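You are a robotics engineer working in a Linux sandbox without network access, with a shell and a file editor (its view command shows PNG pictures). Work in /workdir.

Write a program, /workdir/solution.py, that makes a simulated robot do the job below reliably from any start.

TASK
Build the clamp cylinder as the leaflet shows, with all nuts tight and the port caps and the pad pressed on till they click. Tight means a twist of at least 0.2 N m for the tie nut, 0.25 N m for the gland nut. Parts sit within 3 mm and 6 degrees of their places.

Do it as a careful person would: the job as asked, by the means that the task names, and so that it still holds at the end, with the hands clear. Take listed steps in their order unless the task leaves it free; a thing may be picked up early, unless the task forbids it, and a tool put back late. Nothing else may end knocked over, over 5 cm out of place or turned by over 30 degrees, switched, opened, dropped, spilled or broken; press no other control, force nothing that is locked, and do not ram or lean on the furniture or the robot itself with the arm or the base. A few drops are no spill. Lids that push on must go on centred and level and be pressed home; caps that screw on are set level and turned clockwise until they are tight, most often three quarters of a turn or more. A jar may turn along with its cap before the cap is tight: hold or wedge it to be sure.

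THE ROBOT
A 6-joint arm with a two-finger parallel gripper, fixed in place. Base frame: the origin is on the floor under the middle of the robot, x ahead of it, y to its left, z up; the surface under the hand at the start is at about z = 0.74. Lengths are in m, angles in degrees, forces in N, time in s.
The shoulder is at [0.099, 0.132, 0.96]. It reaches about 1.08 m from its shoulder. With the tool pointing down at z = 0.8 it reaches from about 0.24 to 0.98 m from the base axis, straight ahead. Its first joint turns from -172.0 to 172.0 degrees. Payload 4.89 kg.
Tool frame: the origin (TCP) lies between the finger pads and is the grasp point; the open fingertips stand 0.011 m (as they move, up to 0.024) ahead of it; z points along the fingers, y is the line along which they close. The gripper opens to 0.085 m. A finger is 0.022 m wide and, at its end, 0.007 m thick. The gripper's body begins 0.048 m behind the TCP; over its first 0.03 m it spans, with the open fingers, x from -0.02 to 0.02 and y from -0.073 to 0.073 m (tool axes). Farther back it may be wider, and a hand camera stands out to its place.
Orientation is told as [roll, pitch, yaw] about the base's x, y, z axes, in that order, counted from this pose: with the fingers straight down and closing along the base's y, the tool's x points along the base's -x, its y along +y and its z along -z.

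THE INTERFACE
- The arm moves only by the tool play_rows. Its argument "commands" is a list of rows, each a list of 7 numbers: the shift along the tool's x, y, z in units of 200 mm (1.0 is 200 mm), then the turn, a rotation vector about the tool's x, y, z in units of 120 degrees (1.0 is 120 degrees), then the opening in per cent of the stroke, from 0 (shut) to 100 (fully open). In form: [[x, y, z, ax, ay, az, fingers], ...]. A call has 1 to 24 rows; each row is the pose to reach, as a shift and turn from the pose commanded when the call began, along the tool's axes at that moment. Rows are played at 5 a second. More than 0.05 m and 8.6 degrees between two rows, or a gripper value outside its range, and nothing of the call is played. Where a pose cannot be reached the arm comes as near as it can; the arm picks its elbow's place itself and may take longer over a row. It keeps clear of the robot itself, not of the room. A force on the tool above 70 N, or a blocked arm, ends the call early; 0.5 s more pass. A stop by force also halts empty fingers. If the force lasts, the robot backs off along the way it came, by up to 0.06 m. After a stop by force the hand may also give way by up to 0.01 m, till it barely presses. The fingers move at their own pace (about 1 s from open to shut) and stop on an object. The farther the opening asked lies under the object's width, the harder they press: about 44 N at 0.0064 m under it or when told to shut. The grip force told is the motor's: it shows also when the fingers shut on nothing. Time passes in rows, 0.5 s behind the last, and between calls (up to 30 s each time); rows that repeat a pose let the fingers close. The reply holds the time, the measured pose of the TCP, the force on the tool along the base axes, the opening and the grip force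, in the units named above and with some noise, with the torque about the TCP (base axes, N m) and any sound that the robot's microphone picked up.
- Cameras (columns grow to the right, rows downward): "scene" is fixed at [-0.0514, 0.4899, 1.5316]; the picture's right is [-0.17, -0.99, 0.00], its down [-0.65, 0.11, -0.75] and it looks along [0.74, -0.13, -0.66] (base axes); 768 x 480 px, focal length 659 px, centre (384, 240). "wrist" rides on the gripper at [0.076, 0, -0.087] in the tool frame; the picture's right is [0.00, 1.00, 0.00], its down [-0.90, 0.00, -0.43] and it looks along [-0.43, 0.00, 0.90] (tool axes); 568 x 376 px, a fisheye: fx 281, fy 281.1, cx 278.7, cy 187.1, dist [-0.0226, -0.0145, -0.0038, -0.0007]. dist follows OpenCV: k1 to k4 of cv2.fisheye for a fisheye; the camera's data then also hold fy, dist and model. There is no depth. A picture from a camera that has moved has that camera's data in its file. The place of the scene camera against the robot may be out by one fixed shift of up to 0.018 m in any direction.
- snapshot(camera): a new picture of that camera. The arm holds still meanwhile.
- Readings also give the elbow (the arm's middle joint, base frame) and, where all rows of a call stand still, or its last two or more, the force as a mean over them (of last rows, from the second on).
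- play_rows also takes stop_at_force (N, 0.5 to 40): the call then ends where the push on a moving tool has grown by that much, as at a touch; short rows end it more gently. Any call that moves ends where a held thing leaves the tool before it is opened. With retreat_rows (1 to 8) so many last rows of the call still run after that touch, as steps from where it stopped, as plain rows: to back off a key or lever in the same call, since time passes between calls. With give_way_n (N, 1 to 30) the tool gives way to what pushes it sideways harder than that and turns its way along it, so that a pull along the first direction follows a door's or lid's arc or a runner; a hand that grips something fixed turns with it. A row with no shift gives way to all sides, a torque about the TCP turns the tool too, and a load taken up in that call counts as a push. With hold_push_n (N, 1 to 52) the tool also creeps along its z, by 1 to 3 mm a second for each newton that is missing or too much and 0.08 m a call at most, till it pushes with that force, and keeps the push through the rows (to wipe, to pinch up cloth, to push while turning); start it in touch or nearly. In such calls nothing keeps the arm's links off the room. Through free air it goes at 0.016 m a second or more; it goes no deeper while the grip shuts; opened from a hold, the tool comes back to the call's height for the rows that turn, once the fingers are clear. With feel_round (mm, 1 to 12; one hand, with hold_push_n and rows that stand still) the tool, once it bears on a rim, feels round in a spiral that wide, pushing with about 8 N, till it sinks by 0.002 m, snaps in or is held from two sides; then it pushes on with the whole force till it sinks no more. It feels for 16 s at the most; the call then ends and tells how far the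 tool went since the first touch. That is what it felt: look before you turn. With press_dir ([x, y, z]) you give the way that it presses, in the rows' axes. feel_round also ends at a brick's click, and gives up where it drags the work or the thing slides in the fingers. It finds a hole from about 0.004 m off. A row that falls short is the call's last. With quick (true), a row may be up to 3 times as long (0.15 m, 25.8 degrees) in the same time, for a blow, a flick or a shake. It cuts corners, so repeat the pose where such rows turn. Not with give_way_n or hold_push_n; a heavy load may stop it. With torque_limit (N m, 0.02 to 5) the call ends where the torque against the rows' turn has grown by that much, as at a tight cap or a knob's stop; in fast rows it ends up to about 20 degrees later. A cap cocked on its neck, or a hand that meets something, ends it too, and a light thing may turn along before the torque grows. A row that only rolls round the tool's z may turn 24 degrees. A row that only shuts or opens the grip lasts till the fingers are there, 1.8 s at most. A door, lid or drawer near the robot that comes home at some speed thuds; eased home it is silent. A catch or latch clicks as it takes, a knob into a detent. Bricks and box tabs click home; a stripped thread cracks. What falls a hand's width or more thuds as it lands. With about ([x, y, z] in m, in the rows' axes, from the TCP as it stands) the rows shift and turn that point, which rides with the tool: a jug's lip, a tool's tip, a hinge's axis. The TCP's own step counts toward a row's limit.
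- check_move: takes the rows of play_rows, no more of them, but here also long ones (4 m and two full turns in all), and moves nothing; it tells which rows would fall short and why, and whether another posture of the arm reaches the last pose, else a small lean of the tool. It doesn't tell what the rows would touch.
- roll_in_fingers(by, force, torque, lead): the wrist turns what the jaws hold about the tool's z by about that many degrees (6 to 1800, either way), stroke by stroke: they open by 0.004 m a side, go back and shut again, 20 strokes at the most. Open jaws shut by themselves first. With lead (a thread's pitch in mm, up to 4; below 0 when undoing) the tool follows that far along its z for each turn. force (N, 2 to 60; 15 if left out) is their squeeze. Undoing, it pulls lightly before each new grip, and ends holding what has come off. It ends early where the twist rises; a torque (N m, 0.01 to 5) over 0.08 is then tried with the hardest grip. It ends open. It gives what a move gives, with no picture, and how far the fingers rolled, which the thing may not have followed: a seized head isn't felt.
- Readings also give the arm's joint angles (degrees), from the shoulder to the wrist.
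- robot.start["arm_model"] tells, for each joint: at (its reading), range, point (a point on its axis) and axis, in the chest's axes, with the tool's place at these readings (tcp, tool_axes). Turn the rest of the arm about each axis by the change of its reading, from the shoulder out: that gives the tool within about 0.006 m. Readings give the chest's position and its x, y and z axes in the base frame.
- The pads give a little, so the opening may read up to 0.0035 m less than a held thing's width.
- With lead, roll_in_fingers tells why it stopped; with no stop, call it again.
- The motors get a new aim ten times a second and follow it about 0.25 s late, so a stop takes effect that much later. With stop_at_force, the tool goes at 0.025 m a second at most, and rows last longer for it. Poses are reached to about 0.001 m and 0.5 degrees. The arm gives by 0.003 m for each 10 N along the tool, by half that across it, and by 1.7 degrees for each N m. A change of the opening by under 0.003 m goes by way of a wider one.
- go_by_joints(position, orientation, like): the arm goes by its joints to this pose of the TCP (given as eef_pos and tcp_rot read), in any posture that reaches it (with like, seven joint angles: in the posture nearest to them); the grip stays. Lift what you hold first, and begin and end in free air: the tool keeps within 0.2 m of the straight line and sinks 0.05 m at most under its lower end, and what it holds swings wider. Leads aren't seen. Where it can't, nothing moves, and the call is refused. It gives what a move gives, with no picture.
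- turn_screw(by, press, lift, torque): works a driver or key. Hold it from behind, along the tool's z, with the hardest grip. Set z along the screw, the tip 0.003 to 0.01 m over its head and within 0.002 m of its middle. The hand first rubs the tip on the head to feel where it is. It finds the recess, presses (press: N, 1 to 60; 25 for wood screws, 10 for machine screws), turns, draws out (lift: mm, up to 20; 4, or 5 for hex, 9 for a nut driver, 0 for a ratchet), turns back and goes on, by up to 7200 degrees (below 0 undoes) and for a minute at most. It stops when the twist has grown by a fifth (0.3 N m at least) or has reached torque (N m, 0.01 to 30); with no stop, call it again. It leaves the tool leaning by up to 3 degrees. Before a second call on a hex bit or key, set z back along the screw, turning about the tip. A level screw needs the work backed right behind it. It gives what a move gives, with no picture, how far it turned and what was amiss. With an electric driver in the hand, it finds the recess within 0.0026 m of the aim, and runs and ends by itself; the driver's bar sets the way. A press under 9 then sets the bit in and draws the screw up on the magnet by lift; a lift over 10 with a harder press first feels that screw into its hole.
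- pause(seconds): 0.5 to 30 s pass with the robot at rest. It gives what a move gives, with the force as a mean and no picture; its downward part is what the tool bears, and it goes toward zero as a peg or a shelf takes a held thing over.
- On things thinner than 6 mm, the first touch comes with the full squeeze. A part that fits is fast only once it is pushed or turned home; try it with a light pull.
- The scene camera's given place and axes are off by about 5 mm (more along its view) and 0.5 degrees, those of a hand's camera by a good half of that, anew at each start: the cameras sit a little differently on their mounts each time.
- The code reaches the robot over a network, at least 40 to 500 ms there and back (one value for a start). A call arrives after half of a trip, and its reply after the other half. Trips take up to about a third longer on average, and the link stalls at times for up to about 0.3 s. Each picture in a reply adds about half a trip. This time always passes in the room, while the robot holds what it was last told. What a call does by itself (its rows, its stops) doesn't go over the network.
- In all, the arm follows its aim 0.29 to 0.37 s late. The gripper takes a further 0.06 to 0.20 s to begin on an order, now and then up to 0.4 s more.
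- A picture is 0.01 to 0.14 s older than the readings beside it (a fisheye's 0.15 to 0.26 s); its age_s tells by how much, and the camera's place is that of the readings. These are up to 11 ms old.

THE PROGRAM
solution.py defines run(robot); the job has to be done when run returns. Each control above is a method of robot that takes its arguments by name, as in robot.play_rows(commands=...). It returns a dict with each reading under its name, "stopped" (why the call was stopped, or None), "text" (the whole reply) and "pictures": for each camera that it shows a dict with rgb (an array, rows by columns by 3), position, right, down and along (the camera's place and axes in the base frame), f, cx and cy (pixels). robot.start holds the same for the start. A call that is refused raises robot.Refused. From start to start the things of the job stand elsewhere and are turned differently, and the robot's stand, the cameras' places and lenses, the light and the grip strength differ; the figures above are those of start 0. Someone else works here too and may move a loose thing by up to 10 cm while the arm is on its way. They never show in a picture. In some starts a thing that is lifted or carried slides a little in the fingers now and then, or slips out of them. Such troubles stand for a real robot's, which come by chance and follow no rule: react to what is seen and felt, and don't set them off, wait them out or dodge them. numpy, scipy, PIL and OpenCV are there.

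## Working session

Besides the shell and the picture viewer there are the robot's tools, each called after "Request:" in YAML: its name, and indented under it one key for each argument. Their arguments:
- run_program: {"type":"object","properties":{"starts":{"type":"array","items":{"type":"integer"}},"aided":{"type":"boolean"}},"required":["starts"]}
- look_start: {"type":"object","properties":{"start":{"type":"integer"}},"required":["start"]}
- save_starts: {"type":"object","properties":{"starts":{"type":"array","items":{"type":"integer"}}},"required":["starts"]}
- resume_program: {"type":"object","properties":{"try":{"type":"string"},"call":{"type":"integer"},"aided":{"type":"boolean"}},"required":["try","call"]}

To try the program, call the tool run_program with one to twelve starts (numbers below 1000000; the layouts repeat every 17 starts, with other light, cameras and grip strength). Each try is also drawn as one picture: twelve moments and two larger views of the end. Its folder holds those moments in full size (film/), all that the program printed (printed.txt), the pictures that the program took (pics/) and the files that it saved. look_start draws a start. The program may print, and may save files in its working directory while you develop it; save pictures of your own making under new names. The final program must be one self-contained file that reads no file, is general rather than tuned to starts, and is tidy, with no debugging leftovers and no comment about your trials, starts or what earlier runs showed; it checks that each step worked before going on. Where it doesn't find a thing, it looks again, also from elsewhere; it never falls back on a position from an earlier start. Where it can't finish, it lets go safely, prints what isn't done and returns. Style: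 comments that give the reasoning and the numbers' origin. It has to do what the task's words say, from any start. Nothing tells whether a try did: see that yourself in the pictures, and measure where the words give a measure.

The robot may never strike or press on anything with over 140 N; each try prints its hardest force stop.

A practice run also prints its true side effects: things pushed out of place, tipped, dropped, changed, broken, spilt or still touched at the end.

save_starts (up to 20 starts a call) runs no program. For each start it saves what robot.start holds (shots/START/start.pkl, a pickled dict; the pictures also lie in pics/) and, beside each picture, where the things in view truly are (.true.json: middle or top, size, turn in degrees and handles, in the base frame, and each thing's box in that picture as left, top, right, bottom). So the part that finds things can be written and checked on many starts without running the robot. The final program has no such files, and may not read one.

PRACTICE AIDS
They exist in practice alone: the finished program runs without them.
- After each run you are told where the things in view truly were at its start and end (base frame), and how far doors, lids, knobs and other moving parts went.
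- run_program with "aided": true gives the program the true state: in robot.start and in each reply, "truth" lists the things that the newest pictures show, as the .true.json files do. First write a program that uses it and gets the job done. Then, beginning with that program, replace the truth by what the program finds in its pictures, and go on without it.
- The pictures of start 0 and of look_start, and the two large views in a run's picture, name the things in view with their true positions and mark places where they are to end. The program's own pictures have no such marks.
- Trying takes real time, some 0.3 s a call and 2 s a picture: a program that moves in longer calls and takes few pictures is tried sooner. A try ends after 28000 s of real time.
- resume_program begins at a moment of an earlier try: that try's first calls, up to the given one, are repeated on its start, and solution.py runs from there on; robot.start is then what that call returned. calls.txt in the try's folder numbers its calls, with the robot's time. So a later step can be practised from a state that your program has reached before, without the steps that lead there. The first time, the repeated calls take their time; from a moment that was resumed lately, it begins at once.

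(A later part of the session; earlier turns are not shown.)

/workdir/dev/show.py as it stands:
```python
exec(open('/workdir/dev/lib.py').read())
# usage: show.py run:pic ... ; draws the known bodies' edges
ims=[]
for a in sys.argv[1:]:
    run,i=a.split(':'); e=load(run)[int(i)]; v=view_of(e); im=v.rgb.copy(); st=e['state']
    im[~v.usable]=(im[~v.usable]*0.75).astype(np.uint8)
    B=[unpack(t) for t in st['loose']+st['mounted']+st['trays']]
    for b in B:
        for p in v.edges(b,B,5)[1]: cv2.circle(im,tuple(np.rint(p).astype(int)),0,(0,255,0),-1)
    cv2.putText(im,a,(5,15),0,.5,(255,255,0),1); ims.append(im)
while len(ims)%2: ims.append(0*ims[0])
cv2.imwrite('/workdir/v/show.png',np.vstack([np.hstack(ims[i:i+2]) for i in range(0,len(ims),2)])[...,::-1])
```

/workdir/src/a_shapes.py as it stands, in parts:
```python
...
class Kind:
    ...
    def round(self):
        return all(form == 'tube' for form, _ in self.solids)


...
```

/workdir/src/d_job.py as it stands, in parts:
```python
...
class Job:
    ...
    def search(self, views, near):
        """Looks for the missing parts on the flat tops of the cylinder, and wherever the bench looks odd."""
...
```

Request:
run_program:
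  starts: [53,54,55,56,57,58,59,60,61,62,63,64]
  aided: true

```text
start 53: the program ran to its end; ended at 1159 s after 451 calls; force stops 0; side effects: none; picture: runs/022_start53/film.png
truly, at the start (base frame, m): cylinder barrel middle [0.189, 0.563, 0.767], turned -66.0 degrees; piston rod middle [0.111, 0.829, 0.802], turned 172.0 degrees; stop ring middle [-0.03, 0.907, 0.748], turned 74.0 degrees; cylinder head middle [-0.026, 0.684, 0.757], turned 133.0 degrees; gland bush middle [0.481, 0.511, 0.752], turned -165.0 degrees; wiper middle [0.101, 0.764, 0.745], turned -137.0 degrees; tie nut middle [0.218, 0.824, 0.748], turned -48.0 degrees; tie nut middle [0.524, 0.637, 0.748], turned -155.0 degrees; tie nut middle [0.245, 0.486, 0.748], turned 83.0 degrees; tie nut middle [0.41, 0.412, 0.748], turned 174.0 degrees; port cap middle [0.165, 0.855, 0.747], turned -172.0 degrees; port cap middle [0.368, 0.536, 0.747], turned -41.0 degrees; gland nut middle [0.325, 0.617, 0.756], turned 1.0 degrees; clamp pad middle [0.467, 0.664, 0.748], turned 147.0 degrees
truly, at the end (base frame, m): cylinder barrel middle [0.28, 0.72, 0.793], turned -46.0 degrees; piston rod middle [0.28, 0.721, 0.835], turned -172.0 degrees; cylinder head middle [0.297, 0.719, 0.834], turned 0.0 degrees; gland bush middle [0.481, 0.511, 0.752], turned -165.0 degrees; wiper middle [0.101, 0.764, 0.745], turned -137.0 degrees; tie nut middle [0.216, 0.825, 0.748], turned -48.0 degrees; tie nut middle [0.524, 0.637, 0.748], turned -155.0 degrees; tie nut middle [0.59, 0.737, 0.748], turned -97.0 degrees; tie nut middle [0.41, 0.412, 0.748], turned 174.0 degrees; port cap middle [0.148, 0.82, 0.747], turned 53.0 degrees; port cap middle [0.413, 0.602, 0.747],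 turned -78.0 degrees; gland nut middle [0.325, 0.617, 0.756], turned 1.0 degrees; clamp pad middle [0.467, 0.664, 0.748], turned 147.0 degrees; scrap tray middle [0.48, 0.75, 0.754], turned 0.0 degrees
== red port cap base ok 195
== blue port cap side ok 250
== tie nut side ok 206

start 54: the program ran to its end; ended at 1186 s after 446 calls; force stops 0; side effects: none; picture: runs/022_start54/film.png
truly, at the start (base frame, m): cylinder barrel middle [0.252, 0.429, 0.767], turned 0.0 degrees; piston rod middle [0.317, 0.33, 0.802], turned 151.0 degrees; stop ring middle [0.117, 0.595, 0.748], turned -28.0 degrees; cylinder head middle [0.019, 0.452, 0.757], turned -179.0 degrees; gland bush middle [0.459, 0.292, 0.752], turned -139.0 degrees; wiper middle [0.393, 0.665, 0.745], turned 109.0 degrees; tie nut middle [0.434, 0.372, 0.748], turned -56.0 degrees; tie nut middle [0.324, 0.469, 0.748], turned -72.0 degrees; tie nut middle [0.45, 0.693, 0.748], turned -100.0 degrees; tie nut middle [0.323, 0.664, 0.748], turned -15.0 degrees; port cap middle [0.133, 0.66, 0.747], turned 3.0 degrees; port cap middle [0.421, 0.423, 0.747], turned -30.0 degrees; gland nut middle [0.644, 0.557, 0.756], turned 67.0 degrees; clamp pad middle [0.7, 0.358, 0.748], turned -171.0 degrees
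truly, at the end (base frame, m): cylinder barrel middle [0.333, 0.435, 0.767], turned 91.0 degrees; piston rod middle [0.395, 0.354, 0.802], turned 155.0 degrees; stop ring middle [0.417, 0.666, 0.754], turned -95.0 degrees; cylinder head middle [0.027, 0.479, 0.757], turned -175.0 degrees; gland bush middle [0.459, 0.292, 0.752], turned -139.0 degrees; wiper middle [0.391, 0.669, 0.745], turned 109.0 degrees; tie nut middle [0.435, 0.372, 0.748], turned -56.0 degrees; tie nut middle [0.431, 0.468, 0.748], turned 71.0 degrees; tie nut middle [0.45, 0.693, 0.748], turned -100.0 degrees; tie nut middle [0.323, 0.664, 0.748], turned -15.0 degrees; port cap middle [0.133, 0.66, 0.747], turned 3.0 degrees; port cap middle [0.421, 0.423, 0.747], turned -30.0 degrees; gland nut middle [0.644, 0.557, 0.756], turned 67.0 degrees; clamp pad middle [0.7, 0.358, 0.748], turned -171.0 degrees; scrap tray middle [0.53, 0.6, 0.754], turned 0.0 degrees
== stop ring tray ok 125
== barrel lift ok 188
== stop ring side FAILED 331
== head lift ok 60
== piston rod lift ok 193

start 55: the program ran to its end; ended at 1178 s after 533 calls; force stops 0; side effects: none; picture: runs/022_start55/film.png
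truly, at the start (base frame, m): cylinder barrel middle [0.487, 0.569, 0.767], turned 117.0 degrees; piston rod middle [0.219, 0.512, 0.802], turned -174.0 degrees; stop ring middle [0.115, 0.64, 0.748], turned 84.0 degrees; cylinder head middle [0.248, 0.69, 0.757], turned -107.0 degrees; gland bush middle [0.499, 0.402, 0.752], turned -89.0 degrees; wiper middle [0.732, 0.586, 0.745], turned 170.0 degrees; tie nut middle [0.366, 0.771, 0.748], turned 158.0 degrees; tie nut middle [0.444, 0.784, 0.748], turned -118.0 degrees; tie nut middle [0.663, 0.786, 0.748], turned 77.0 degrees; tie nut middle [0.635, 0.589, 0.748], turned 17.0 degrees; port cap middle [0.151, 0.701, 0.747], turned 59.0 degrees; port cap middle [0.545, 0.49, 0.747], turned -170.0 degrees; gland nut middle [0.779, 0.684, 0.756], turned 133.0 degrees; clamp pad middle [0.583, 0.591, 0.748], turned -31.0 degrees
truly, at the end (base frame, m): cylinder barrel middle [0.431, 0.67, 0.793], turned 161.0 degrees; piston rod middle [0.431, 0.67, 0.835], turned -144.0 degrees; cylinder head middle [0.448, 0.67, 0.834], turned 0.0 degrees; gland bush middle [0.458, 0.299, 0.752], turned -75.0 degrees; wiper middle [0.74, 0.584, 0.745], turned 166.0 degrees; tie nut middle [0.365, 0.786, 0.748], turned 152.0 degrees; tie nut middle [0.367, 0.629, 0.76], turned -111.0 degrees; tie nut middle [0.663, 0.786, 0.748], turned 77.0 degrees; tie nut middle [0.635, 0.589, 0.748], turned 17.0 degrees; port cap middle [0.15, 0.673, 0.747], turned 139.0 degrees; port cap middle [0.549, 0.453, 0.747], turned 109.0 degrees; gland nut middle [0.548, 0.526, 0.756], turned 147.0 degrees; clamp pad middle [0.583, 0.591, 0.748], turned -31.0 degrees
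== tie nut tray ok 59
== tie nut base FAILED 331
== gland nut base ok 114
== wiper lift ok 83
== blue port cap tray ok 101
== gland bush lift ok 99

start 56: the program ran to its end; ended at 1479 s after 694 calls; force stops 0; side effects: none; picture: runs/022_start56/film.png
truly, at the start (base frame, m): cylinder barrel middle [0.366, 0.435, 0.767], turned -31.0 degrees; piston rod middle [0.199, 0.696, 0.802], turned 120.0 degrees; stop ring middle [0.039, 0.763, 0.748], turned 36.0 degrees; cylinder head middle [0.216, 0.491, 0.757], turned -94.0 degrees; gland bush middle [0.723, 0.782, 0.752], turned -29.0 degrees; wiper middle [0.448, 0.792, 0.745], turned -100.0 degrees; tie nut middle [0.386, 0.531, 0.748], turned -89.0 degrees; tie nut middle [0.496, 0.639, 0.748], turned -108.0 degrees; tie nut middle [0.317, 0.517, 0.748], turned -123.0 degrees; tie nut middle [0.662, 0.525, 0.748], turned -161.0 degrees; port cap middle [0.282, 0.783, 0.747], turned 41.0 degrees; port cap middle [0.464, 0.521, 0.747], turned 145.0 degrees; gland nut middle [0.555, 0.57, 0.756], turned 42.0 degrees; clamp pad middle [0.684, 0.607, 0.748], turned -72.0 degrees
truly, at the end (base frame, m): cylinder barrel middle [0.38, 0.67, 0.793], turned 13.0 degrees; piston rod middle [0.38, 0.67, 0.835], turned 135.0 degrees; cylinder head middle [0.397, 0.67, 0.834], turned 0.0 degrees; gland bush middle [0.749, 0.58, 0.752], turned -28.0 degrees; wiper middle [0.238, 0.771, 0.745], turned -113.0 degrees; tie nut middle [0.225, 0.625, 0.748], turned -73.0 degrees; tie nut middle [0.615, 0.608, 0.748], turned -97.0 degrees; tie nut middle [0.318, 0.518, 0.748], turned -112.0 degrees; tie nut middle [0.712, 0.608, 0.751], turned 32.0 degrees; port cap middle [0.084,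 0.795, 0.747], turned -90.0 degrees; port cap middle [0.462, 0.534, 0.747], turned -163.0 degrees; gland nut middle [0.555, 0.553, 0.756], turned 42.0 degrees; clamp pad middle [0.69, 0.595, 0.748], turned -80.0 degrees; leaflet middle [0.35, 0.934, 0.873], turned 0.0 degrees
== blue port cap carry ok 127
== tie nut lift ok 68
== tie nut carry ok 68
== wiper side ok 63
== red port cap lift ok 132
== gland bush lift ok 69
== gland nut lift ok 70
== clamp pad lift ok 62
== tie nut lift ok 64
== tie nut base FAILED 349

start 57: the program ran to its end; ended at 1196 s after 512 calls; force stops 0; side effects: none; picture: runs/022_start57/film.png
truly, at the start (base frame, m): cylinder barrel middle [0.09, 0.734, 0.767], turned -16.0 degrees; piston rod middle [0.236, 0.83, 0.802], turned -109.0 degrees; stop ring middle [-0.057, 0.844, 0.748], turned -149.0 degrees; cylinder head middle [0.02, 0.513, 0.757], turned -120.0 degrees; gland bush middle [0.536, 0.581, 0.752], turned 74.0 degrees; wiper middle [0.316, 0.456, 0.745], turned -41.0 degrees; tie nut middle [0.195, 0.502, 0.748], turned -107.0 degrees; tie nut middle [0.245, 0.558, 0.748], turned -104.0 degrees; tie nut middle [0.634, 0.514, 0.748], turned -54.0 degrees; tie nut middle [0.174, 0.605, 0.748], turned -130.0 degrees; port cap middle [0.014, 0.754, 0.747], turned -163.0 degrees; port cap middle [0.252, 0.601, 0.747], turned -8.0 degrees; gland nut middle [0.377, 0.541, 0.756], turned 5.0 degrees; clamp pad middle [0.307, 0.815, 0.748], turned -118.0 degrees
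truly, at the end (base frame, m): 
== head lift ok 46
== stop ring carry ok 60
== tie nut base FAILED 334
== clamp pad tray ok 199
== piston rod carry ok 165

start 58: the program ran to its end; ended at 1208 s after 539 calls; force stops 0; side effects: none; picture: runs/022_start58/film.png
truly, at the start (base frame, m): cylinder barrel middle [0.222, 0.605, 0.767], turned 148.0 degrees; piston rod middle [0.238, 0.477, 0.802], turned -22.0 degrees; stop ring middle [0.143, 0.861, 0.748], turned 158.0 degrees; cylinder head middle [0.051, 0.595, 0.757], turned 57.0 degrees; gland bush middle [0.554, 0.562, 0.752], turned 90.0 degrees; wiper middle [0.697, 0.518, 0.745], turned -142.0 degrees; tie nut middle [0.248, 0.758, 0.748], turned 91.0 degrees; tie nut middle [0.356, 0.486, 0.748], turned -113.0 degrees; tie nut middle [0.549, 0.397, 0.748], turned 109.0 degrees; tie nut middle [0.437, 0.778, 0.748], turned -13.0 degrees; port cap middle [0.207, 0.676, 0.747], turned -34.0 degrees; port cap middle [0.763, 0.66, 0.747], turned 149.0 degrees; gland nut middle [0.484, 0.541, 0.756], turned -109.0 degrees; clamp pad middle [0.478, 0.425, 0.748], turned 35.0 degrees
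truly, at the end (base frame, m): cylinder barrel middle [0.38, 0.67, 0.793], turned 178.0 degrees; piston rod middle [0.38, 0.67, 0.835], turned 9.0 degrees; cylinder head middle [0.397, 0.669, 0.834], turned 0.0 degrees; gland bush middle [0.554, 0.562, 0.752], turned 90.0 degrees; wiper middle [0.698, 0.52, 0.745], turned -137.0 degrees; tie nut middle [0.248, 0.759, 0.748], turned 90.0 degrees; tie nut middle [0.453, 0.799, 0.747], turned 135.0 degrees; tie nut middle [0.549, 0.398, 0.748], turned 97.0 degrees; tie nut middle [0.437, 0.777, 0.748], turned -13.0 degrees; port cap middle [0.19, 0.659, 0.747], turned -51.0 degrees; port cap middle [0.186, 0.741, 0.747], turned 166.0 degrees; gland nut middle [0.414, 0.54, 0.756], turned -122.0 degrees; clamp pad middle [0.131, 0.682, 0.748], turned 7.0 degrees; leaflet middle [0.41, 0.931, 0.873], turned 0.0 degrees
== red port cap carry ok 69
== clamp pad carry ok 148
== tie nut carry FAILED 357
== tie nut lift ok 70
== gland nut lift ok 69
== wiper lift ok 68
== blue port cap lift ok 66

start 59: the program ran to its end; ended at 1370 s after 597 calls; force stops 0; side effects: none; picture: runs/022_start59/film.png
truly, at the start (base frame, m): cylinder barrel middle [0.263, 0.621, 0.767], turned -132.0 degrees; piston rod middle [0.252, 0.723, 0.802], turned 131.0 degrees; stop ring middle [0.112, 0.781, 0.748], turned 49.0 degrees; cylinder head middle [0.117, 0.56, 0.757], turned -97.0 degrees; gland bush middle [0.71, 0.569, 0.752], turned 94.0 degrees; wiper middle [0.504, 0.564, 0.745], turned 98.0 degrees; tie nut middle [0.433, 0.434, 0.748], turned -17.0 degrees; tie nut middle [0.209, 0.539, 0.748], turned -73.0 degrees; tie nut middle [0.776, 0.592, 0.748], turned -11.0 degrees; tie nut middle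 [0.761, 0.671, 0.748], turned 148.0 degrees; port cap middle [0.13, 0.704, 0.747], turned 56.0 degrees; port cap middle [0.578, 0.585, 0.747], turned -55.0 degrees; gland nut middle [0.572, 0.374, 0.756], turned 154.0 degrees; clamp pad middle [0.384, 0.787, 0.748], turned -178.0 degrees
truly, at the end (base frame, m): cylinder barrel middle [0.43, 0.67, 0.793], turned -102.0 degrees; piston rod middle [0.43, 0.67, 0.835], turned 161.0 degrees; cylinder head middle [0.448, 0.67, 0.834], turned 0.0 degrees; gland bush middle [0.701, 0.601, 0.752], turned 112.0 degrees; wiper middle [0.338, 0.652, 0.765], turned -41.0 degrees; tie nut middle [0.635, 0.605, 0.748], turned -7.0 degrees; tie nut middle [0.208, 0.537, 0.748], turned -71.0 degrees; tie nut middle [0.768, 0.559, 0.748], turned -6.0 degrees; tie nut middle [0.589, 0.509, 0.748], turned 142.0 degrees; port cap middle [0.13, 0.704, 0.747], turned 56.0 degrees; port cap middle [0.573, 0.571, 0.747], turned -66.0 degrees; gland nut middle [0.579, 0.363, 0.756], turned 154.0 degrees; scrap tray middle [0.63, 0.7, 0.754], turned 0.0 degrees
== tie nut tray ok 70
== gland nut leaflet ok 73
== gland bush tray ok 73
== wiper base FAILED 333
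== tie nut lift ok 66
== red port cap lift ok 67
== tie nut lift ok 68
== tie nut lift ok 181

start 60: the program ran to its end; ended at 897 s after 425 calls; force stops 0; side effects: none; picture: runs/022_start60/film.png
truly, at the start (base frame, m): cylinder barrel middle [0.202, 0.75, 0.767], turned -123.0 degrees; piston rod middle [0.226, 0.534, 0.802], turned 47.0 degrees; stop ring middle [0.07, 0.853, 0.748], turned 19.0 degrees; cylinder head middle [0.009, 0.562, 0.757], turned -106.0 degrees; gland bush middle [0.607, 0.855, 0.752], turned 27.0 degrees; wiper middle [0.747, 0.677, 0.745], turned 175.0 degrees; tie nut middle [0.429, 0.595, 0.748], turned 148.0 degrees; tie nut middle [0.554, 0.527, 0.748], turned -107.0 degrees; tie nut middle [0.131, 0.63, 0.748], turned 130.0 degrees; tie nut middle [0.182, 0.662, 0.748], turned 95.0 degrees; port cap middle [-0.024, 0.852, 0.747], turned -138.0 degrees; port cap middle [0.418, 0.824, 0.747], turned -41.0 degrees; gland nut middle [0.653, 0.643, 0.756], turned 34.0 degrees; clamp pad middle [0.549, 0.608, 0.748], turned -174.0 degrees
truly, at the end (base frame, m): cylinder barrel middle [0.203, 0.748, 0.767], turned -121.0 degrees; piston rod middle [0.226, 0.534, 0.802], turned 48.0 degrees; stop ring middle [0.601, 0.574, 0.748], turned -109.0 degrees; cylinder head middle [0.011, 0.564, 0.757], turned -108.0 degrees; gland bush middle [0.607, 0.855, 0.752], turned 27.0 degrees; wiper middle [0.747, 0.677, 0.745], turned 175.0 degrees; tie nut middle [0.429, 0.595, 0.748], turned 148.0 degrees; tie nut middle [0.554, 0.527, 0.748], turned -107.0 degrees; tie nut middle [0.131, 0.63, 0.748], turned 130.0 degrees; tie nut middle [0.348, 0.605, 0.748], turned 100.0 degrees; port cap middle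 [-0.024, 0.852, 0.747], turned -138.0 degrees; port cap middle [0.418, 0.824, 0.747], turned -41.0 degrees; gland nut middle [0.653, 0.643, 0.756], turned 34.0 degrees; clamp pad middle [0.546, 0.611, 0.748], turned -169.0 degrees; scrap tray middle [0.58, 0.75, 0.754], turned 0.0 degrees
== tie nut side ok 71
== stop ring lift ok 65
== barrel lift ok 69
== barrel lift ok 65
== head lift ok 53
== piston rod lift ok 66
== head lift ok 52
== piston rod lift ok 67
== clamp pad lift ok 66
== stop ring tray ok 71

start 61: the program ran to its end; ended at 1201 s after 529 calls; force stops 0; side effects: none; picture: runs/022_start61/film.png
truly, at the start (base frame, m): cylinder barrel middle [0.776, 0.398, 0.767], turned 151.0 degrees; piston rod middle [0.879, 0.306, 0.802], turned -89.0 degrees; stop ring middle [0.602, 0.284, 0.748], turned 73.0 degrees; cylinder head middle [0.532, 0.477, 0.757], turned -166.0 degrees; gland bush middle [0.686, 0.022, 0.752], turned 89.0 degrees; wiper middle [0.652, 0.227, 0.745], turned -110.0 degrees; tie nut middle [0.6, 0.173, 0.748], turned -64.0 degrees; tie nut middle [0.882, 0.151, 0.748], turned -125.0 degrees; tie nut middle [0.901, -0.033, 0.748], turned -27.0 degrees; tie nut middle [0.708, -0.133, 0.748], turned -41.0 degrees; port cap middle [0.903, 0.542, 0.747], turned 129.0 degrees; port cap middle [0.783, -0.136, 0.747], turned -161.0 degrees; gland nut middle [0.898, -0.158, 0.756], turned -104.0 degrees; clamp pad middle [0.555, 0.094, 0.748], turned 168.0 degrees; scrap tray middle [0.8, 0.02, 0.754], turned -90.0 degrees
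truly, at the end (base frame, m): cylinder barrel middle [0.77, 0.22, 0.793], turned 136.0 degrees; piston rod middle [0.77, 0.22, 0.835], turned -103.0 degrees; cylinder head middle [0.77, 0.203, 0.834], turned -90.0 degrees; gland bush middle [0.697, 0.021, 0.752], turned 90.0 degrees; wiper middle [0.652, 0.227, 0.745], turned -110.0 degrees; tie nut middle [0.6, 0.174, 0.748], turned -60.0 degrees; tie nut middle [0.872, 0.357, 0.748], turned -118.0 degrees; tie nut middle [0.655, 0.29, 0.748], turned -57.0 degrees; tie nut middle [0.706, -0.131, 0.748], turned -22.0 degrees; port cap middle [0.811, -0.087, 0.747], turned 107.0 degrees; port cap middle [0.865, -0.083, 0.747], turned -174.0 degrees; gland nut middle [0.639, 0.102, 0.756], turned -104.0 degrees; clamp pad middle [0.7, -0.055, 0.748], turned 159.0 degrees; scrap tray middle [0.8, 0.02, 0.754], turned -90.0 degrees
== blue port cap tray ok 112
== gland nut side ok 76
== tie nut lift ok 69
== clamp pad tray ok 75
== gland bush tray ok 78
== red port cap tray ok 70
== tie nut side ok 73
== tie nut side ok 66
== tie nut lift ok 64

start 62: the program ran to its end; ended at 1160 s after 499 calls; force stops 0; side effects: none; picture: runs/022_start62/film.png
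truly, at the start (base frame, m): cylinder barrel middle [0.16, 0.579, 0.767], turned -135.0 degrees; piston rod middle [-0.039, 0.8, 0.802], turned 136.0 degrees; stop ring middle [0.176, 0.783, 0.748], turned -60.0 degrees; cylinder head middle [0.029, 0.575, 0.757], turned -1.0 degrees; gland bush middle [0.306, 0.499, 0.752], turned -172.0 degrees; wiper middle [0.359, 0.575, 0.745], turned -44.0 degrees; tie nut middle [0.491, 0.398, 0.748], turned -5.0 degrees; tie nut middle [0.338, 0.438, 0.748], turned -131.0 degrees; tie nut middle [0.16, 0.689, 0.748], turned -68.0 degrees; tie nut middle [0.512, 0.587, 0.748], turned 133.0 degrees; port cap middle [0.024, 0.744, 0.747], turned 90.0 degrees; port cap middle [0.368, 0.771, 0.747], turned -111.0 degrees; gland nut middle [0.434, 0.53, 0.756], turned 111.0 degrees; clamp pad middle [0.578, 0.591, 0.748], turned -82.0 degrees
truly, at the end (base frame, m): cylinder barrel middle [0.33, 0.67, 0.793], turned -105.0 degrees; piston rod middle [0.33, 0.671, 0.835], turned 136.0 degrees; stop ring middle [0.33, 0.67, 0.8], turned -44.0 degrees; cylinder head middle [0.347, 0.67, 0.834], turned -1.0 degrees; gland bush middle [0.306, 0.499, 0.752], turned -172.0 degrees; wiper middle [0.178, 0.624, 0.745], turned 82.0 degrees; tie nut middle [0.491, 0.398, 0.748], turned -5.0 degrees; tie nut middle [0.338, 0.438, 0.748], turned -131.0 degrees; tie nut middle [0.199, 0.777, 0.752], turned 148.0 degrees; tie nut middle [0.512, 0.587, 0.748], turned 133.0 degrees; port cap middle [0.024, 0.744, 0.747], turned 90.0 degrees; port cap middle [0.368, 0.771, 0.747], turned -111.0 degrees; gland nut middle [0.418, 0.436, 0.756], turned 17.0 degrees; clamp pad middle [0.582, 0.592, 0.748], turned -79.0 degrees; leaflet middle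 [0.3, 0.934, 0.873], turned 0.0 degrees; scrap tray middle [0.53, 0.7, 0.754], turned 0.0 degrees
== wiper base ok 237
== clamp pad lift ok 62
== gland nut base ok 265
== tie nut leaflet FAILED 334

start 63: the program ran to its end; ended at 1129 s after 508 calls; force stops 0; side effects: none; picture: runs/022_start63/film.png
truly, at the start (base frame, m): cylinder barrel middle [0.312, 0.364, 0.767], turned -79.0 degrees; piston rod middle [0.123, 0.658, 0.802], turned 58.0 degrees; stop ring middle [0.036, 0.783, 0.748], turned 48.0 degrees; cylinder head middle [0.034, 0.468, 0.757], turned -134.0 degrees; gland bush middle [0.559, 0.788, 0.752], turned 149.0 degrees; wiper middle [0.382, 0.73, 0.745], turned 7.0 degrees; tie nut middle [0.276, 0.443, 0.748], turned 109.0 degrees; tie nut middle [0.526, 0.507, 0.748], turned -22.0 degrees; tie nut middle [0.738, 0.543, 0.748], turned 162.0 degrees; tie nut middle [0.391, 0.449, 0.748], turned 149.0 degrees; port cap middle [0.194, 0.497, 0.747], turned -71.0 degrees; port cap middle [0.474, 0.348, 0.747], turned -84.0 degrees; gland nut middle [0.694, 0.413, 0.756], turned 41.0 degrees; clamp pad middle [0.746, 0.708, 0.748], turned 31.0 degrees
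truly, at the end (base frame, m): cylinder barrel middle [0.476, 0.262, 0.767], turned 91.0 degrees; piston rod middle [0.119, 0.658, 0.802], turned 64.0 degrees; stop ring middle [0.451, 0.503, 0.748], turned -4.0 degrees; cylinder head middle [0.034, 0.48, 0.757], turned -136.0 degrees; gland bush middle [0.559, 0.788, 0.752], turned 149.0 degrees; wiper middle [0.382, 0.73, 0.745], turned 7.0 degrees; tie nut middle [0.276, 0.443, 0.748], turned 109.0 degrees; tie nut middle [0.526, 0.507, 0.748], turned -22.0 degrees; tie nut middle [0.725, 0.541, 0.748], turned 160.0 degrees; tie nut middle [0.391, 0.449, 0.748], turned 149.0 degrees; port cap middle [0.194, 0.497, 0.747], turned -71.0 degrees; port cap middle [0.474, 0.348, 0.747], turned -84.0 degrees; gland nut middle [0.694, 0.413, 0.756], turned 41.0 degrees; clamp pad middle [0.694, 0.642, 0.748], turned 32.0 degrees; scrap tray middle [0.53, 0.65, 0.754], turned 0.0 degrees
== clamp pad lift ok 85
== head lift ok 58
== stop ring tray ok 71
== piston rod lift ok 61
== barrel lift ok 174
== head lift ok 53
== tie nut lift ok 98
== piston rod lift ok 67
== barrel lift ok 70
== stop ring base ok 66

start 64: the program ran to its end; ended at 1265 s after 545 calls; force stops 0; side effects: none; picture: runs/022_start64/film.png
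truly, at the start (base frame, m): cylinder barrel middle [0.177, 0.346, 0.767], turned -135.0 degrees; piston rod middle [0.154, 0.549, 0.802], turned 20.0 degrees; stop ring middle [0.134, 0.629, 0.748], turned -75.0 degrees; cylinder head middle [0.023, 0.492, 0.757], turned 62.0 degrees; gland bush middle [0.675, 0.679, 0.752], turned -114.0 degrees; wiper middle [0.444, 0.683, 0.745], turned 15.0 degrees; tie nut middle [0.093, 0.741, 0.748], turned 141.0 degrees; tie nut middle [0.398, 0.33, 0.748], turned 144.0 degrees; tie nut middle [0.326, 0.438, 0.748], turned -45.0 degrees; tie nut middle [0.385, 0.469, 0.748], turned -11.0 degrees; port cap middle [0.138, 0.461, 0.747], turned 179.0 degrees; port cap middle [0.751, 0.584, 0.747], turned 34.0 degrees; gland nut middle [0.58, 0.495, 0.756], turned -15.0 degrees; clamp pad middle [0.673, 0.351, 0.748], turned 142.0 degrees
truly, at the end (base frame, m): cylinder barrel middle [0.38, 0.57, 0.793], turned -90.0 degrees; piston rod middle [0.38, 0.57, 0.835], turned 50.0 degrees; cylinder head middle [0.397, 0.57, 0.834], turned 0.0 degrees; gland bush middle [0.759, 0.58, 0.752], turned -106.0 degrees; wiper middle [0.591, 0.503, 0.745], turned -45.0 degrees; tie nut middle [0.695, 0.617, 0.748], turned 159.0 degrees; tie nut middle [0.326, 0.437, 0.748], turned -44.0 degrees; tie nut middle [0.399, 0.454, 0.748], turned -4.0 degrees; port cap middle [0.137, 0.467, 0.747], turned 124.0 degrees; port cap middle [0.242, 0.654, 0.747], turned 73.0 degrees; gland nut middle [0.683, 0.525, 0.756], turned -53.0 degrees; clamp pad middle [0.672, 0.353, 0.748], turned 137.0 degrees; scrap tray middle [0.58, 0.6, 0.754], turned 0.0 degrees
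== tie nut tray ok 73
== gland nut lift ok 154
== red port cap carry ok 72
== clamp pad lift ok 72
== tie nut lift ok 72
== blue port cap lift ok 138
== wiper tray ok 72
== tie nut lift ok 69
== gland bush lift ok 66
```

```bash
cd /workdir; cat dev/fail.py; grep -h "RESULT" runs/022*/trace.txt | awk '{print $(NF-2),$(NF-1)}' | sort | uniq -c; python3 dev/fail.py 022 | cut -c1-190 | head -150
```

```text
import sys,re
for run in sys.argv[1:]:
    L=open(f'/workdir/runs/{run}/trace.txt').read().splitlines(); cur=[]; snap=0
    for l in L:
        m=re.match(r'\d+ snap (\d+)',l)
        if m: snap=int(m[1])
        if '=== TEST' in l: cur=[]
        if l.startswith('   #'): cur.append(f'{snap}'+re.sub(r"tray \[.*|np\.\w+",'',l[4:])[:130])
        if '=== RESULT' in l and 'FAILED' in l: print(run); print('\n'.join(cur[:22]+cur[-1:]))
      4 base FAILED
      5 base ok
      1 carry FAILED
      7 carry ok
      1 leaflet FAILED
      1 leaflet ok
     45 lift ok
      1 side FAILED
      7 side ok
     14 tray okTraceback (most recent call last):
  File "/workdir/dev/fail.py", line 3, in <module>
    L=open(f'/workdir/runs/{run}/trace.txt').read().splitlines(); cur=[]; snap=0
      ~~~~^^^^^^^^^^^^^^^^^^^^^^^^^^^^^^^^^^
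FileNotFoundError: [Errno 2] No such file or directory: '/workdir/runs/022/trace.txt'
```

```bash
cd /workdir; python3 dev/fail.py 022_start54 022_start55 022_start56 022_start57 022_start58 022_start59 022_start62 | cut -c1-150
```

```text
022_start54
48 === TEST stop ring side
48 grasp stop ring 0 [225, 0, 0] 0
49 confirm stop ring [-0.6, 0.3, 0.0] 0.66 0.96 1.0
50 confirm stop ring [-0.7, 0.5, 0.0] 0.02 0.0 1.0
50 TROUBLE it is no longer where it was seen
54 LANDED {(-240.8, -188.7, 8.1): 0}
54 survey 13 [('stop ring', 0.53)] missing [] 
57 examined [-241.1, -188.4] stop ring tilt 0 at [-240.1, -188.8, 8.0] score 0.62 close 0.42 colour 0.99
57 examine True truth [-240.8, -188.7, 8.1] 0
57 grasp stop ring 0 [225, 12, 0] 0
58 confirm stop ring [-0.1, -0.6, 0.0] 0.66 0.96 1.0
59 confirm stop ring [-0.1, 0.2, 0.0] 0.58 0.96 1.0
62 examined [-225.3, -188.3] stop ring tilt 0 at [-224.9, -188.8, 8.0] score 0.64 close 0.52 colour 0.99
62 examine True truth [-225.8, -188.6, 8.1] 0
62 grasp stop ring 0 [225, 0, 0] 0
63 confirm stop ring [0.2, 0.0, 0.0] 0.67 0.96 1.0
64 confirm stop ring [-0.3, -0.4, 0.0] 0.6 0.96 1.0
64 drop at [-68.0, -79.1, 30.0]
64 TROUBLE DROPPED side
68 LANDED {(-87.1, -91.1, 14.1): 27}
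68 survey 13 [('stop ring', 0.38)] missing [] 
71 examined [-87.8, -92.8] stop ring tilt 0 at [-88.3, -91.2, 8.0] score 0.31 close 0.18 colour 0.89
101 === RESULT stop ring side FAILED 331
022_start55
45 === TEST tie nut base
45 grasp tie nut 0 [240, 0, 0] 0
46 confirm tie nut [-0.0, -0.5, 0.0] 0.6 0.96 1.0
47 confirm tie nut [-0.0, 0.1, 0.0] 0.55 0.96 1.0
47 drop at [63.6, 45.2, 115.2]
47 TROUBLE DROPPED base
48 find_at tie nut [39.2, 39.8, 96.4] 0.1 0.96
52 LANDED {(64.6, 44.0, 20.9): 47}
52 survey 9 [('tie nut', 0.34)] missing [] 
55 examined [66.5, 41.9] tie nut tilt 90 at [66.2, 41.3, 23.3] score 0.21 close 0.19 colour 0.99
55 examine True truth [64.6, 44.0, 20.9] 47
55 grasp tie nut 90 [-1, -12, 0] 0
55 confirm tie nut hidden
55 confirm tie nut hidden
55 TROUBLE the fingers shut to 24 mm
59 LANDED {(65.6, 41.0, 20.9): 47}
59 survey 9 [] missing ['tie nut'] 
62 examined [85.2, 420.0] tie nut tilt 90 at [62.2, 423.7, 12.6] score 0.08 close 0.00 colour 0.00
62 examine False truth [65.6, 41.0, 20.9] 47
65 examined [66.2, 41.3] tie nut tilt 90 at [67.8, 38.1, 23.3] score 0.22 close 0.17 colour 0.99
65 examine True truth [65.6, 41.0, 20.9] 47
65 drag tie nut lean 43 [-8.0, -24.0, -0.0]
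92 === RESULT tie nut base FAILED 331
022_start56
152 === TEST tie nut base
152 grasp tie nut 0 [210, 0, 0] 0
153 confirm tie nut [0.1, 0.4, 0.0] 0.55 0.96 1.0
154 confirm tie nut [-0.1, -0.2, 0.0] 0.6 0.96 1.0
154 drop at [-81.7, 4.8, 129.6]
154 TROUBLE DROPPED base
158 LANDED {(-332.3, 61.6, 10.9): 38}
158 survey 8 [('clamp pad', 0.58)] missing ['tie nut'] 
161 examined [-310.2, 74.3] clamp pad tilt 0 at [-309.7, 74.1, 7.9] score 0.56 close 0.39 colour 0.94
161 examine True truth [-332.3, 61.6, 10.9] 38
164 examined [-332.5, 54.8] tie nut tilt 180 at [-309.1, 76.2, 7.7] score 0.53 close 0.00 colour 0.00
164 examine False truth [-332.3, 61.6, 10.9] 38
167 examined [59.7, 420.0] tie nut tilt 90 at [39.6, 425.3, 12.6] score 0.09 close 0.00 colour 0.03
167 examine False truth [61.7, 151.8, 7.9] 0
170 examined [-177.4, -170.1] tie nut tilt 90 at [-158.5, -160.3, 12.6] score 0.16 close 0.00 colour 0.29
170 examine False truth [-235.3, 61.6, 7.9] 0
173 examined [-199.7, -365.1] tie nut tilt 180 at [-225.3, -389.0, 7.7] score 0.27 close 0.00 colour 0.97
173 examine False truth [-235.3, 61.6, 7.9] 0
173 TROUBLE it is not to be seen on the bench
177 LANDED {(-332.3, 61.6, 10.9): 38}
177 survey 9 [] missing ['tie nut'] 
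180 examined [460.2, -339.7] tie nut tilt 90 at [472.3, -355.8, 12.6] score 0.09 close 0.00 colour 0.12
211 === RESULT tie nut base FAILED 349
022_start57
59 === TEST tie nut base
59 grasp tie nut 0 [240, 0, 0] 0
60 confirm tie nut [0.1, -0.6, 0.0] 0.57 0.96 1.0
61 confirm tie nut [-0.1, 0.2, 0.0] 0.63 0.96 1.0
61 drop at [-61.3, -8.3, 40.6]
61 TROUBLE DROPPED base
65 LANDED {(-80.7, -16.7, 16.9): 180}
65 survey 13 [('tie nut', 0.37)] missing [] 
68 examined [-77.8, -17.2] tie nut tilt 180 at [-81.3, -16.1, 18.4] score 0.44 close 0.33 colour 0.99
68 examine True truth [-80.7, -16.7, 16.9] 180
68 grasp tie nut 180 [150, -47, -90] 0.0
69 confirm tie nut [0.5, -0.1, 0.0] 0.55 0.98 1.0
70 confirm tie nut [0.2, -0.1, 0.0] 0.58 0.98 1.0
70 TROUBLE the fingers shut to 0 mm
74 LANDED {(-80.7, -16.7, 16.9): 180}
74 survey 13 [] missing ['tie nut'] 
77 examined [-69.1, -19.4] tie nut tilt 180 at [-68.1, -20.5, 18.4] score 0.42 close 0.29 colour 0.99
77 examine True truth [-80.7, -16.7, 16.9] 180
77 drag tie nut lean 0 [0.0, -16.0, 0.0]
80 examined [-68.0, -4.5] tie nut tilt 180 at [-68.7, -13.2, 18.4] score 0.44 close 0.32 colour 0.99
80 examine True truth [-80.7, -16.7, 16.9] 180
80 grasp tie nut 180 [165, -27, 0] -0.006
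98 === RESULT tie nut base FAILED 334
022_start58
64 === TEST tie nut carry
64 grasp tie nut 0 [225, 0, 0] 0
65 confirm tie nut [0.2, 0.8, 0.0] 0.52 0.96 1.0
66 confirm tie nut [0.4, -0.1, 0.0] 0.52 0.96 1.0
66 drop at [-38.3, -61.4, 170.5]
66 TROUBLE DROPPED carry
70 LANDED {(-74.0, -129.0, 7.3): 180}
70 survey 9 [] missing ['tie nut'] 
73 examined [-67.9, -129.8] tie nut tilt 0 at [-57.3, -107.2, 7.7] score 0.66 close 0.60 colour 0.99
73 examine False truth [-74.0, -129.0, 7.3] 180
76 examined [-445.7, -258.7] tie nut tilt 90 at [-448.1, -242.4, 12.6] score 0.15 close 0.00 colour 0.40
76 examine False truth [-74.0, -129.0, 7.3] 180
79 examined [-467.2, 113.8] tie nut tilt 90 at [-483.3, 136.7, 12.6] score 0.13 close 0.00 colour 0.22
79 examine False truth [-168.8, 273.3, 8.3] 0
82 examined [-263.5, -356.8] tie nut tilt 90 at [-285.6, -382.9, 12.6] score 0.18 close 0.00 colour 0.68
82 examine False truth [-74.0, -129.0, 7.3] 180
82 TROUBLE it is not to be seen on the bench
86 LANDED {(-74.0, -129.0, 7.3): 180}
86 survey 9 [('tie nut', 0.32)] missing [] 
89 examined [-76.2, -125.9] tie nut tilt 0 at [-57.5, -107.4, 7.7] score 0.64 close 0.58 colour 0.99
89 examine False truth [-74.0, -129.0, 7.3] 180
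92 examined [-240.5, -159.3] tie nut tilt 90 at [-216.2, -155.4, 12.6] score 0.08 close 0.00 colour 0.10
123 === RESULT tie nut carry FAILED 357
022_start59
61 === TEST wiper base
61 grasp wiper 0 [255, 0, 0] 0
62 confirm wiper [-0.1, 0.7, 0.0] 0.63 0.97 1.0
63 confirm wiper [-0.4, 0.7, 0.0] 0.58 0.97 1.0
63 drop at [88.5, 15.0, 54.5]
63 TROUBLE DROPPED base
67 LANDED {(91.6, 17.7, 25.2): 90}
67 survey 9 [] missing ['wiper'] 
67 TROUBLE it is not to be seen on the bench
71 LANDED {(91.6, 17.7, 25.2): 90}
71 survey 9 [] missing ['wiper'] 
74 examined [110.0, 7.1] wiper tilt 90 at [84.7, 10.6, 14.3] score 0.33 close 0.15 colour 0.57
74 examine False truth [91.6, 17.7, 25.2] 90
74 TROUBLE it is not to be seen on the bench
78 LANDED {(91.6, 17.7, 25.2): 90}
78 survey 9 [] missing ['wiper'] 
81 examined [-283.7, -334.0] wiper tilt 90 at [-309.0, -315.3, 14.3] score 0.16 close 0.00 colour 0.00
81 examine False truth [91.6, 17.7, 25.2] 90
81 TROUBLE it is not to be seen on the bench
85 LANDED {(91.6, 17.7, 25.2): 90}
85 survey 9 [] missing ['wiper'] 
85 TROUBLE it is not to be seen on the bench
117 === RESULT wiper base FAILED 333
022_start62
106 === TEST tie nut leaflet
106 grasp tie nut 0 [255, 0, 0] 0
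107 confirm tie nut [-0.2, -0.7, 0.0] 0.6 0.96 1.0
108 confirm tie nut [0.0, -0.1, 0.0] 0.61 0.96 1.0
108 drop at [64.8, -148.7, 54.9]
108 TROUBLE DROPPED leaflet
112 LANDED {(52.9, -147.6, 12.0): 90}
112 survey 9 [] missing ['tie nut'] 
115 examined [55.4, -149.9] tie nut tilt 90 at [53.7, -147.6, 12.6] score 0.25 close 0.23 colour 0.92
115 examine True truth [52.9, -147.6, 12.0] 90
115 grasp tie nut 90 [93, -12, 0] 0
116 confirm tie nut [-0.1, -0.1, 0.0] 0.31 0.55 1.0
117 confirm tie nut [0.0, 0.3, 0.0] 0.44 0.49 1.0
117 grasp tie nut 90 [-117, 43, 90] 0.0
118 confirm tie nut [-2.1, -0.4, 0.0] 0.44 0.3 1.0
119 confirm tie nut [-0.0, 0.0, 0.0] 0.25 0.29 0.0
119 TROUBLE it is no longer where it was seen
123 LANDED {(129.8, -103.5, 12.0): 90}
123 survey 9 [] missing ['tie nut'] 
126 examined [125.3, -102.2] tie nut tilt 90 at [130.1, -103.4, 12.6] score 0.27 close 0.16 colour 0.84
126 examine True truth [129.8, -103.5, 12.0] 90
126 grasp tie nut 90 [-107, 0, 0] 0
153 === RESULT tie nut leaflet FAILED 334
```

```bash
cd /workdir; f(){ awk -v a=$2 -v b=$3 '/^[0-9]+ snap/{s=$3} s>=a && s<=b && /^   #/{print s,$0}' runs/$1/trace.txt | sed 's/np\.[a-z0-9_]*//g; s/tray \[.*//' | cut -c1-150; }; f 022_start54 68 101; echo; f 022_start62 126 153; echo; f 022_start57 80 98
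```

```text
68    # LANDED {(-87.1, -91.1, 14.1): 27}
68    # survey 13 [('stop ring', 0.38)] missing [] 
71    # examined [-87.8, -92.8] stop ring tilt 0 at [-88.3, -91.2, 8.0] score 0.31 close 0.18 colour 0.89
71    # examine True truth [-87.1, -91.1, 14.1] 27
71    # grasp stop ring 0 [180, 0, 0] 0
72    # confirm stop ring [0.5, 1.5, 0.0] 0.32 0.96 1.0
73    # confirm stop ring [0.6, -0.2, 0.0] 0.17 0.96 1.0
73    # TROUBLE it is no longer where it was seen
77    # LANDED {(-87.1, -91.1, 14.1): 27}
77    # survey 13 [('stop ring', 0.33)] missing [] 
80    # examined [-88.6, -93.6] stop ring tilt 0 at [-87.9, -91.5, 8.0] score 0.32 close 0.20 colour 0.88
80    # examine True truth [-87.1, -91.1, 14.1] 27
80    # drag stop ring lean 0 [8.0, 16.0, 0.0]
83    # examined [-95.8, -107.5] stop ring tilt 0 at [-87.9, -93.6, 8.0] score 0.27 close 0.19 colour 0.92
83    # examine True truth [-87.1, -94.1, 14.1] 26
83    # drag stop ring lean 0 [8.0, 8.0, 0.0]
86    # examined [-95.9, -101.6] stop ring tilt 0 at [-88.2, -96.3, 8.0] score 0.27 close 0.00 colour 0.90
86    # examine False truth [-87.1, -96.1, 14.1] 27
86    # TROUBLE it is not to be seen on the bench
90    # LANDED {(-87.1, -96.1, 14.1): 27}
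90    # survey 12 [('wiper', 0.32)] missing ['stop ring'] 
93    # examined [-61.1, -99.5] wiper tilt 0 at [-60.7, -99.0, 5.4] score 0.44 close 0.41 colour 0.79
93    # examine True truth [-87.1, -96.1, 14.1] 27
96    # examined [-87.1, -105.3] stop ring tilt 0 at [-88.5, -95.9, 8.0] score 0.26 close 0.00 colour 0.85
96    # examine False truth [-87.1, -96.1, 14.1] 27
99    # examined [-193.5, -375.8] stop ring tilt 90 at [-194.7, -399.9, 15.9] score 0.21 close 0.00 colour 0.33
99    # examine False truth [-87.1, -96.1, 14.1] 27
101    # === RESULT stop ring side FAILED 331
101    # === TEST head lift
101    # grasp head 0 [270, 0, 0] 0

126    # examined [125.3, -102.2] tie nut tilt 90 at [130.1, -103.4, 12.6] score 0.27 close 0.16 colour 0.84
126    # examine True truth [129.8, -103.5, 12.0] 90
126    # grasp tie nut 90 [-107, 0, 0] 0
127    # confirm tie nut [-0.4, 0.0, 0.0] 0.42 0.44 1.0
128    # confirm tie nut [-0.0, -0.1, 0.0] 0.36 0.27 1.0
128    # TROUBLE it is no longer where it was seen
132    # LANDED {(129.8, -103.5, 12.0): 90}
132    # survey 9 [] missing ['tie nut'] 
135    # examined [125.2, -97.2] tie nut tilt 90 at [130.4, -103.4, 12.6] score 0.26 close 0.15 colour 0.84
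135    # examine True truth [129.8, -103.5, 12.0] 90
135    # grasp tie nut 90 [165, 0, 0] 0
136    # confirm tie nut [-0.7, 1.4, 0.0] 0.28 0.98 1.0
137    # confirm tie nut [0.5, -0.3, 0.0] 0.36 0.98 1.0
137    # grasp tie nut 90 [177, 0, 0] 0
138    # confirm tie nut [0.2, 0.5, 0.0] 0.24 0.98 1.0
139    # confirm tie nut [-1.1, 0.2, 0.0] 0.36 0.98 1.0
139    # grasp tie nut 90 [87, -47, -90] 0.0
140    # confirm tie nut [-3.5, -0.2, 0.0] 0.31 0.33 1.0
140    # TROUBLE it is no longer where it was seen
144    # LANDED {(130.8, -105.4, 12.0): 90}
144    # survey 9 [] missing ['tie nut'] 
147    # examined [130.3, -107.2] tie nut tilt 90 at [132.1, -105.1, 12.6] score 0.31 close 0.21 colour 0.85
147    # examine True truth [130.8, -105.4, 12.0] 90
147    # grasp tie nut 90 [190, 0, 0] 0
148    # confirm tie nut [-0.3, 0.9, 0.0] 0.24 0.98 1.0
149    # confirm tie nut [0.7, -0.6, 0.0] 0.32 0.82 1.0
149    # grasp tie nut 90 [-31, 0, 0] 0
150    # confirm tie nut [0.6, 0.6, 0.0] 0.33 0.8 1.0
151    # confirm tie nut [0.4, -0.2, 0.0] 0.26 0.72 1.0
153    # === RESULT tie nut leaflet FAILED 334

80    # examined [-68.0, -4.5] tie nut tilt 180 at [-68.7, -13.2, 18.4] score 0.44 close 0.32 colour 0.99
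80    # examine True truth [-80.7, -16.7, 16.9] 180
80    # grasp tie nut 180 [165, -27, 0] -0.006
81    # confirm tie nut [0.5, -0.1, 0.0] 0.63 0.98 1.0
82    # confirm tie nut [-0.1, 0.2, 0.0] 0.4 0.98 1.0
82    # TROUBLE the fingers shut to 0 mm
86    # LANDED {(-62.7, -16.7, 16.9): 180}
86    # survey 13 [] missing ['tie nut'] 
89    # examined [-64.9, -15.5] tie nut tilt 180 at [-63.3, -17.0, 18.4] score 0.43 close 0.30 colour 0.99
89    # examine True truth [-62.7, -16.7, 16.9] 180
89    # drag tie nut lean 20 [8.0, -8.0, 0.0]
92    # examined [-71.2, -9.0] tie nut tilt 180 at [-70.1, -10.8, 18.4] score 0.44 close 0.29 colour 0.99
92    # examine False truth [-62.7, -16.7, 16.9] 180
92    # TROUBLE it is not to be seen on the bench
96    # LANDED {(-62.7, -16.7, 16.9): 180}
96    # survey 13 [('tie nut', 0.43)] missing [] 
98    # === RESULT tie nut base FAILED 334
98    # === TEST clamp pad tray
98    # grasp clamp pad 0 [315, 0, 0] 0
```

```bash
cd /workdir; python3 dev/show.py 022_start54:70 022_start54:72 022_start62:119 022_start57:70 022_start57:76 022_start59:73
```

```text
(no output)
```

View /workdir/v/show.png

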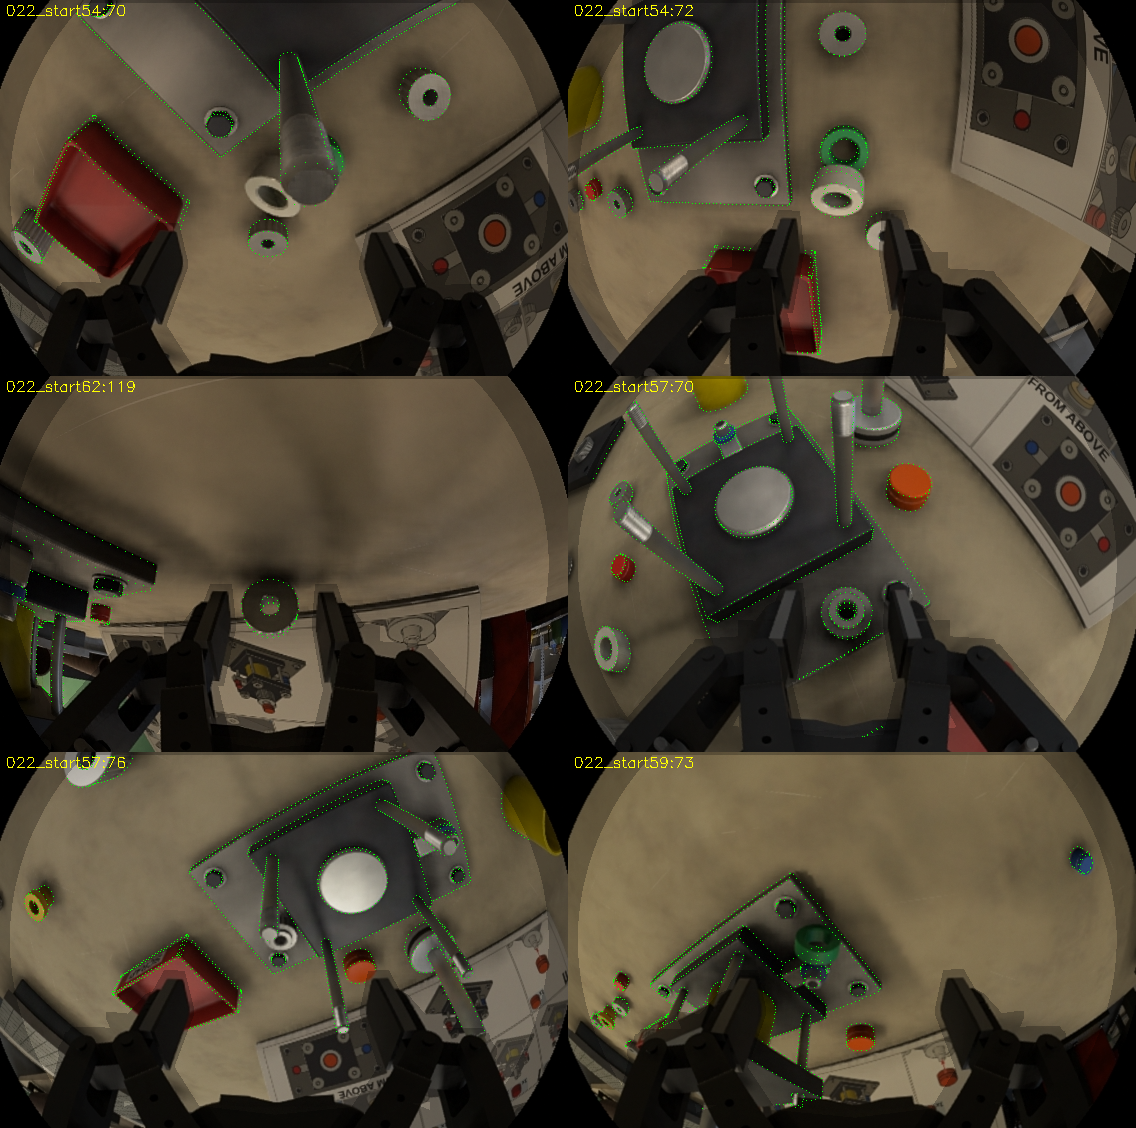

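```bash
cd /workdir; cat > dev/conf.py <<'EOF'
import glob,re,numpy as np
rows=[];acc=[]
for f in sorted(glob.glob('/workdir/runs/0[12][0-9]*/trace.txt')):
    if int(f.split('/')[-2][:3])<18: continue
    N=[l[5:].strip() for l in open(f) if l.startswith('   #')]; g=None; pos={}
    for i,l in enumerate(N):
        if l.startswith('grasp'): g=l
        m=re.match(r'confirm (.*?) \[(.*?), (.*?), .*?\] (\S+) (\S+) (\S+)',l)
        if m:
            d=np.hypot(float(m[2]),float(m[3])); s,c=float(m[4]),float(m[5])
            if i+1<len(N) and 'no longer' in N[i+1]:
                before=[x for x in N[max(0,i-6):i] if x.startswith('examined '+'[') and m[1] in x][-1:]
                after=[x for x in N[i:i+9] if x.startswith('examined') and m[1] in x][:1]
                P=[np.array(eval(re.search(r'at (\[.*?\])',x)[1])) for x in before+after]
                rows.append((s,c,round(d,1),m[1],re.search(r' (\d+) \[',g)[1],m[6],f.split('/')[-2],round(np.linalg.norm(P[0]-P[1])) if len(P)==2 else '?'))
            else: acc.append((s,c))
for r in sorted(rows,reverse=True): print(*r)
acc=np.array(acc); print(len(acc),np.sort(acc[:,0]+0.25*acc[:,1])[:12].round(2))
EOF
python3 dev/conf.py
```

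```text
Traceback (most recent call last):
  File "/workdir/dev/conf.py", line 17, in <module>
    for r in sorted(rows,reverse=True): print(*r)
             ~~~~~~^^^^^^^^^^^^^^^^^^^
TypeError: '<' not supported between instances of 'int' and 'str'
```

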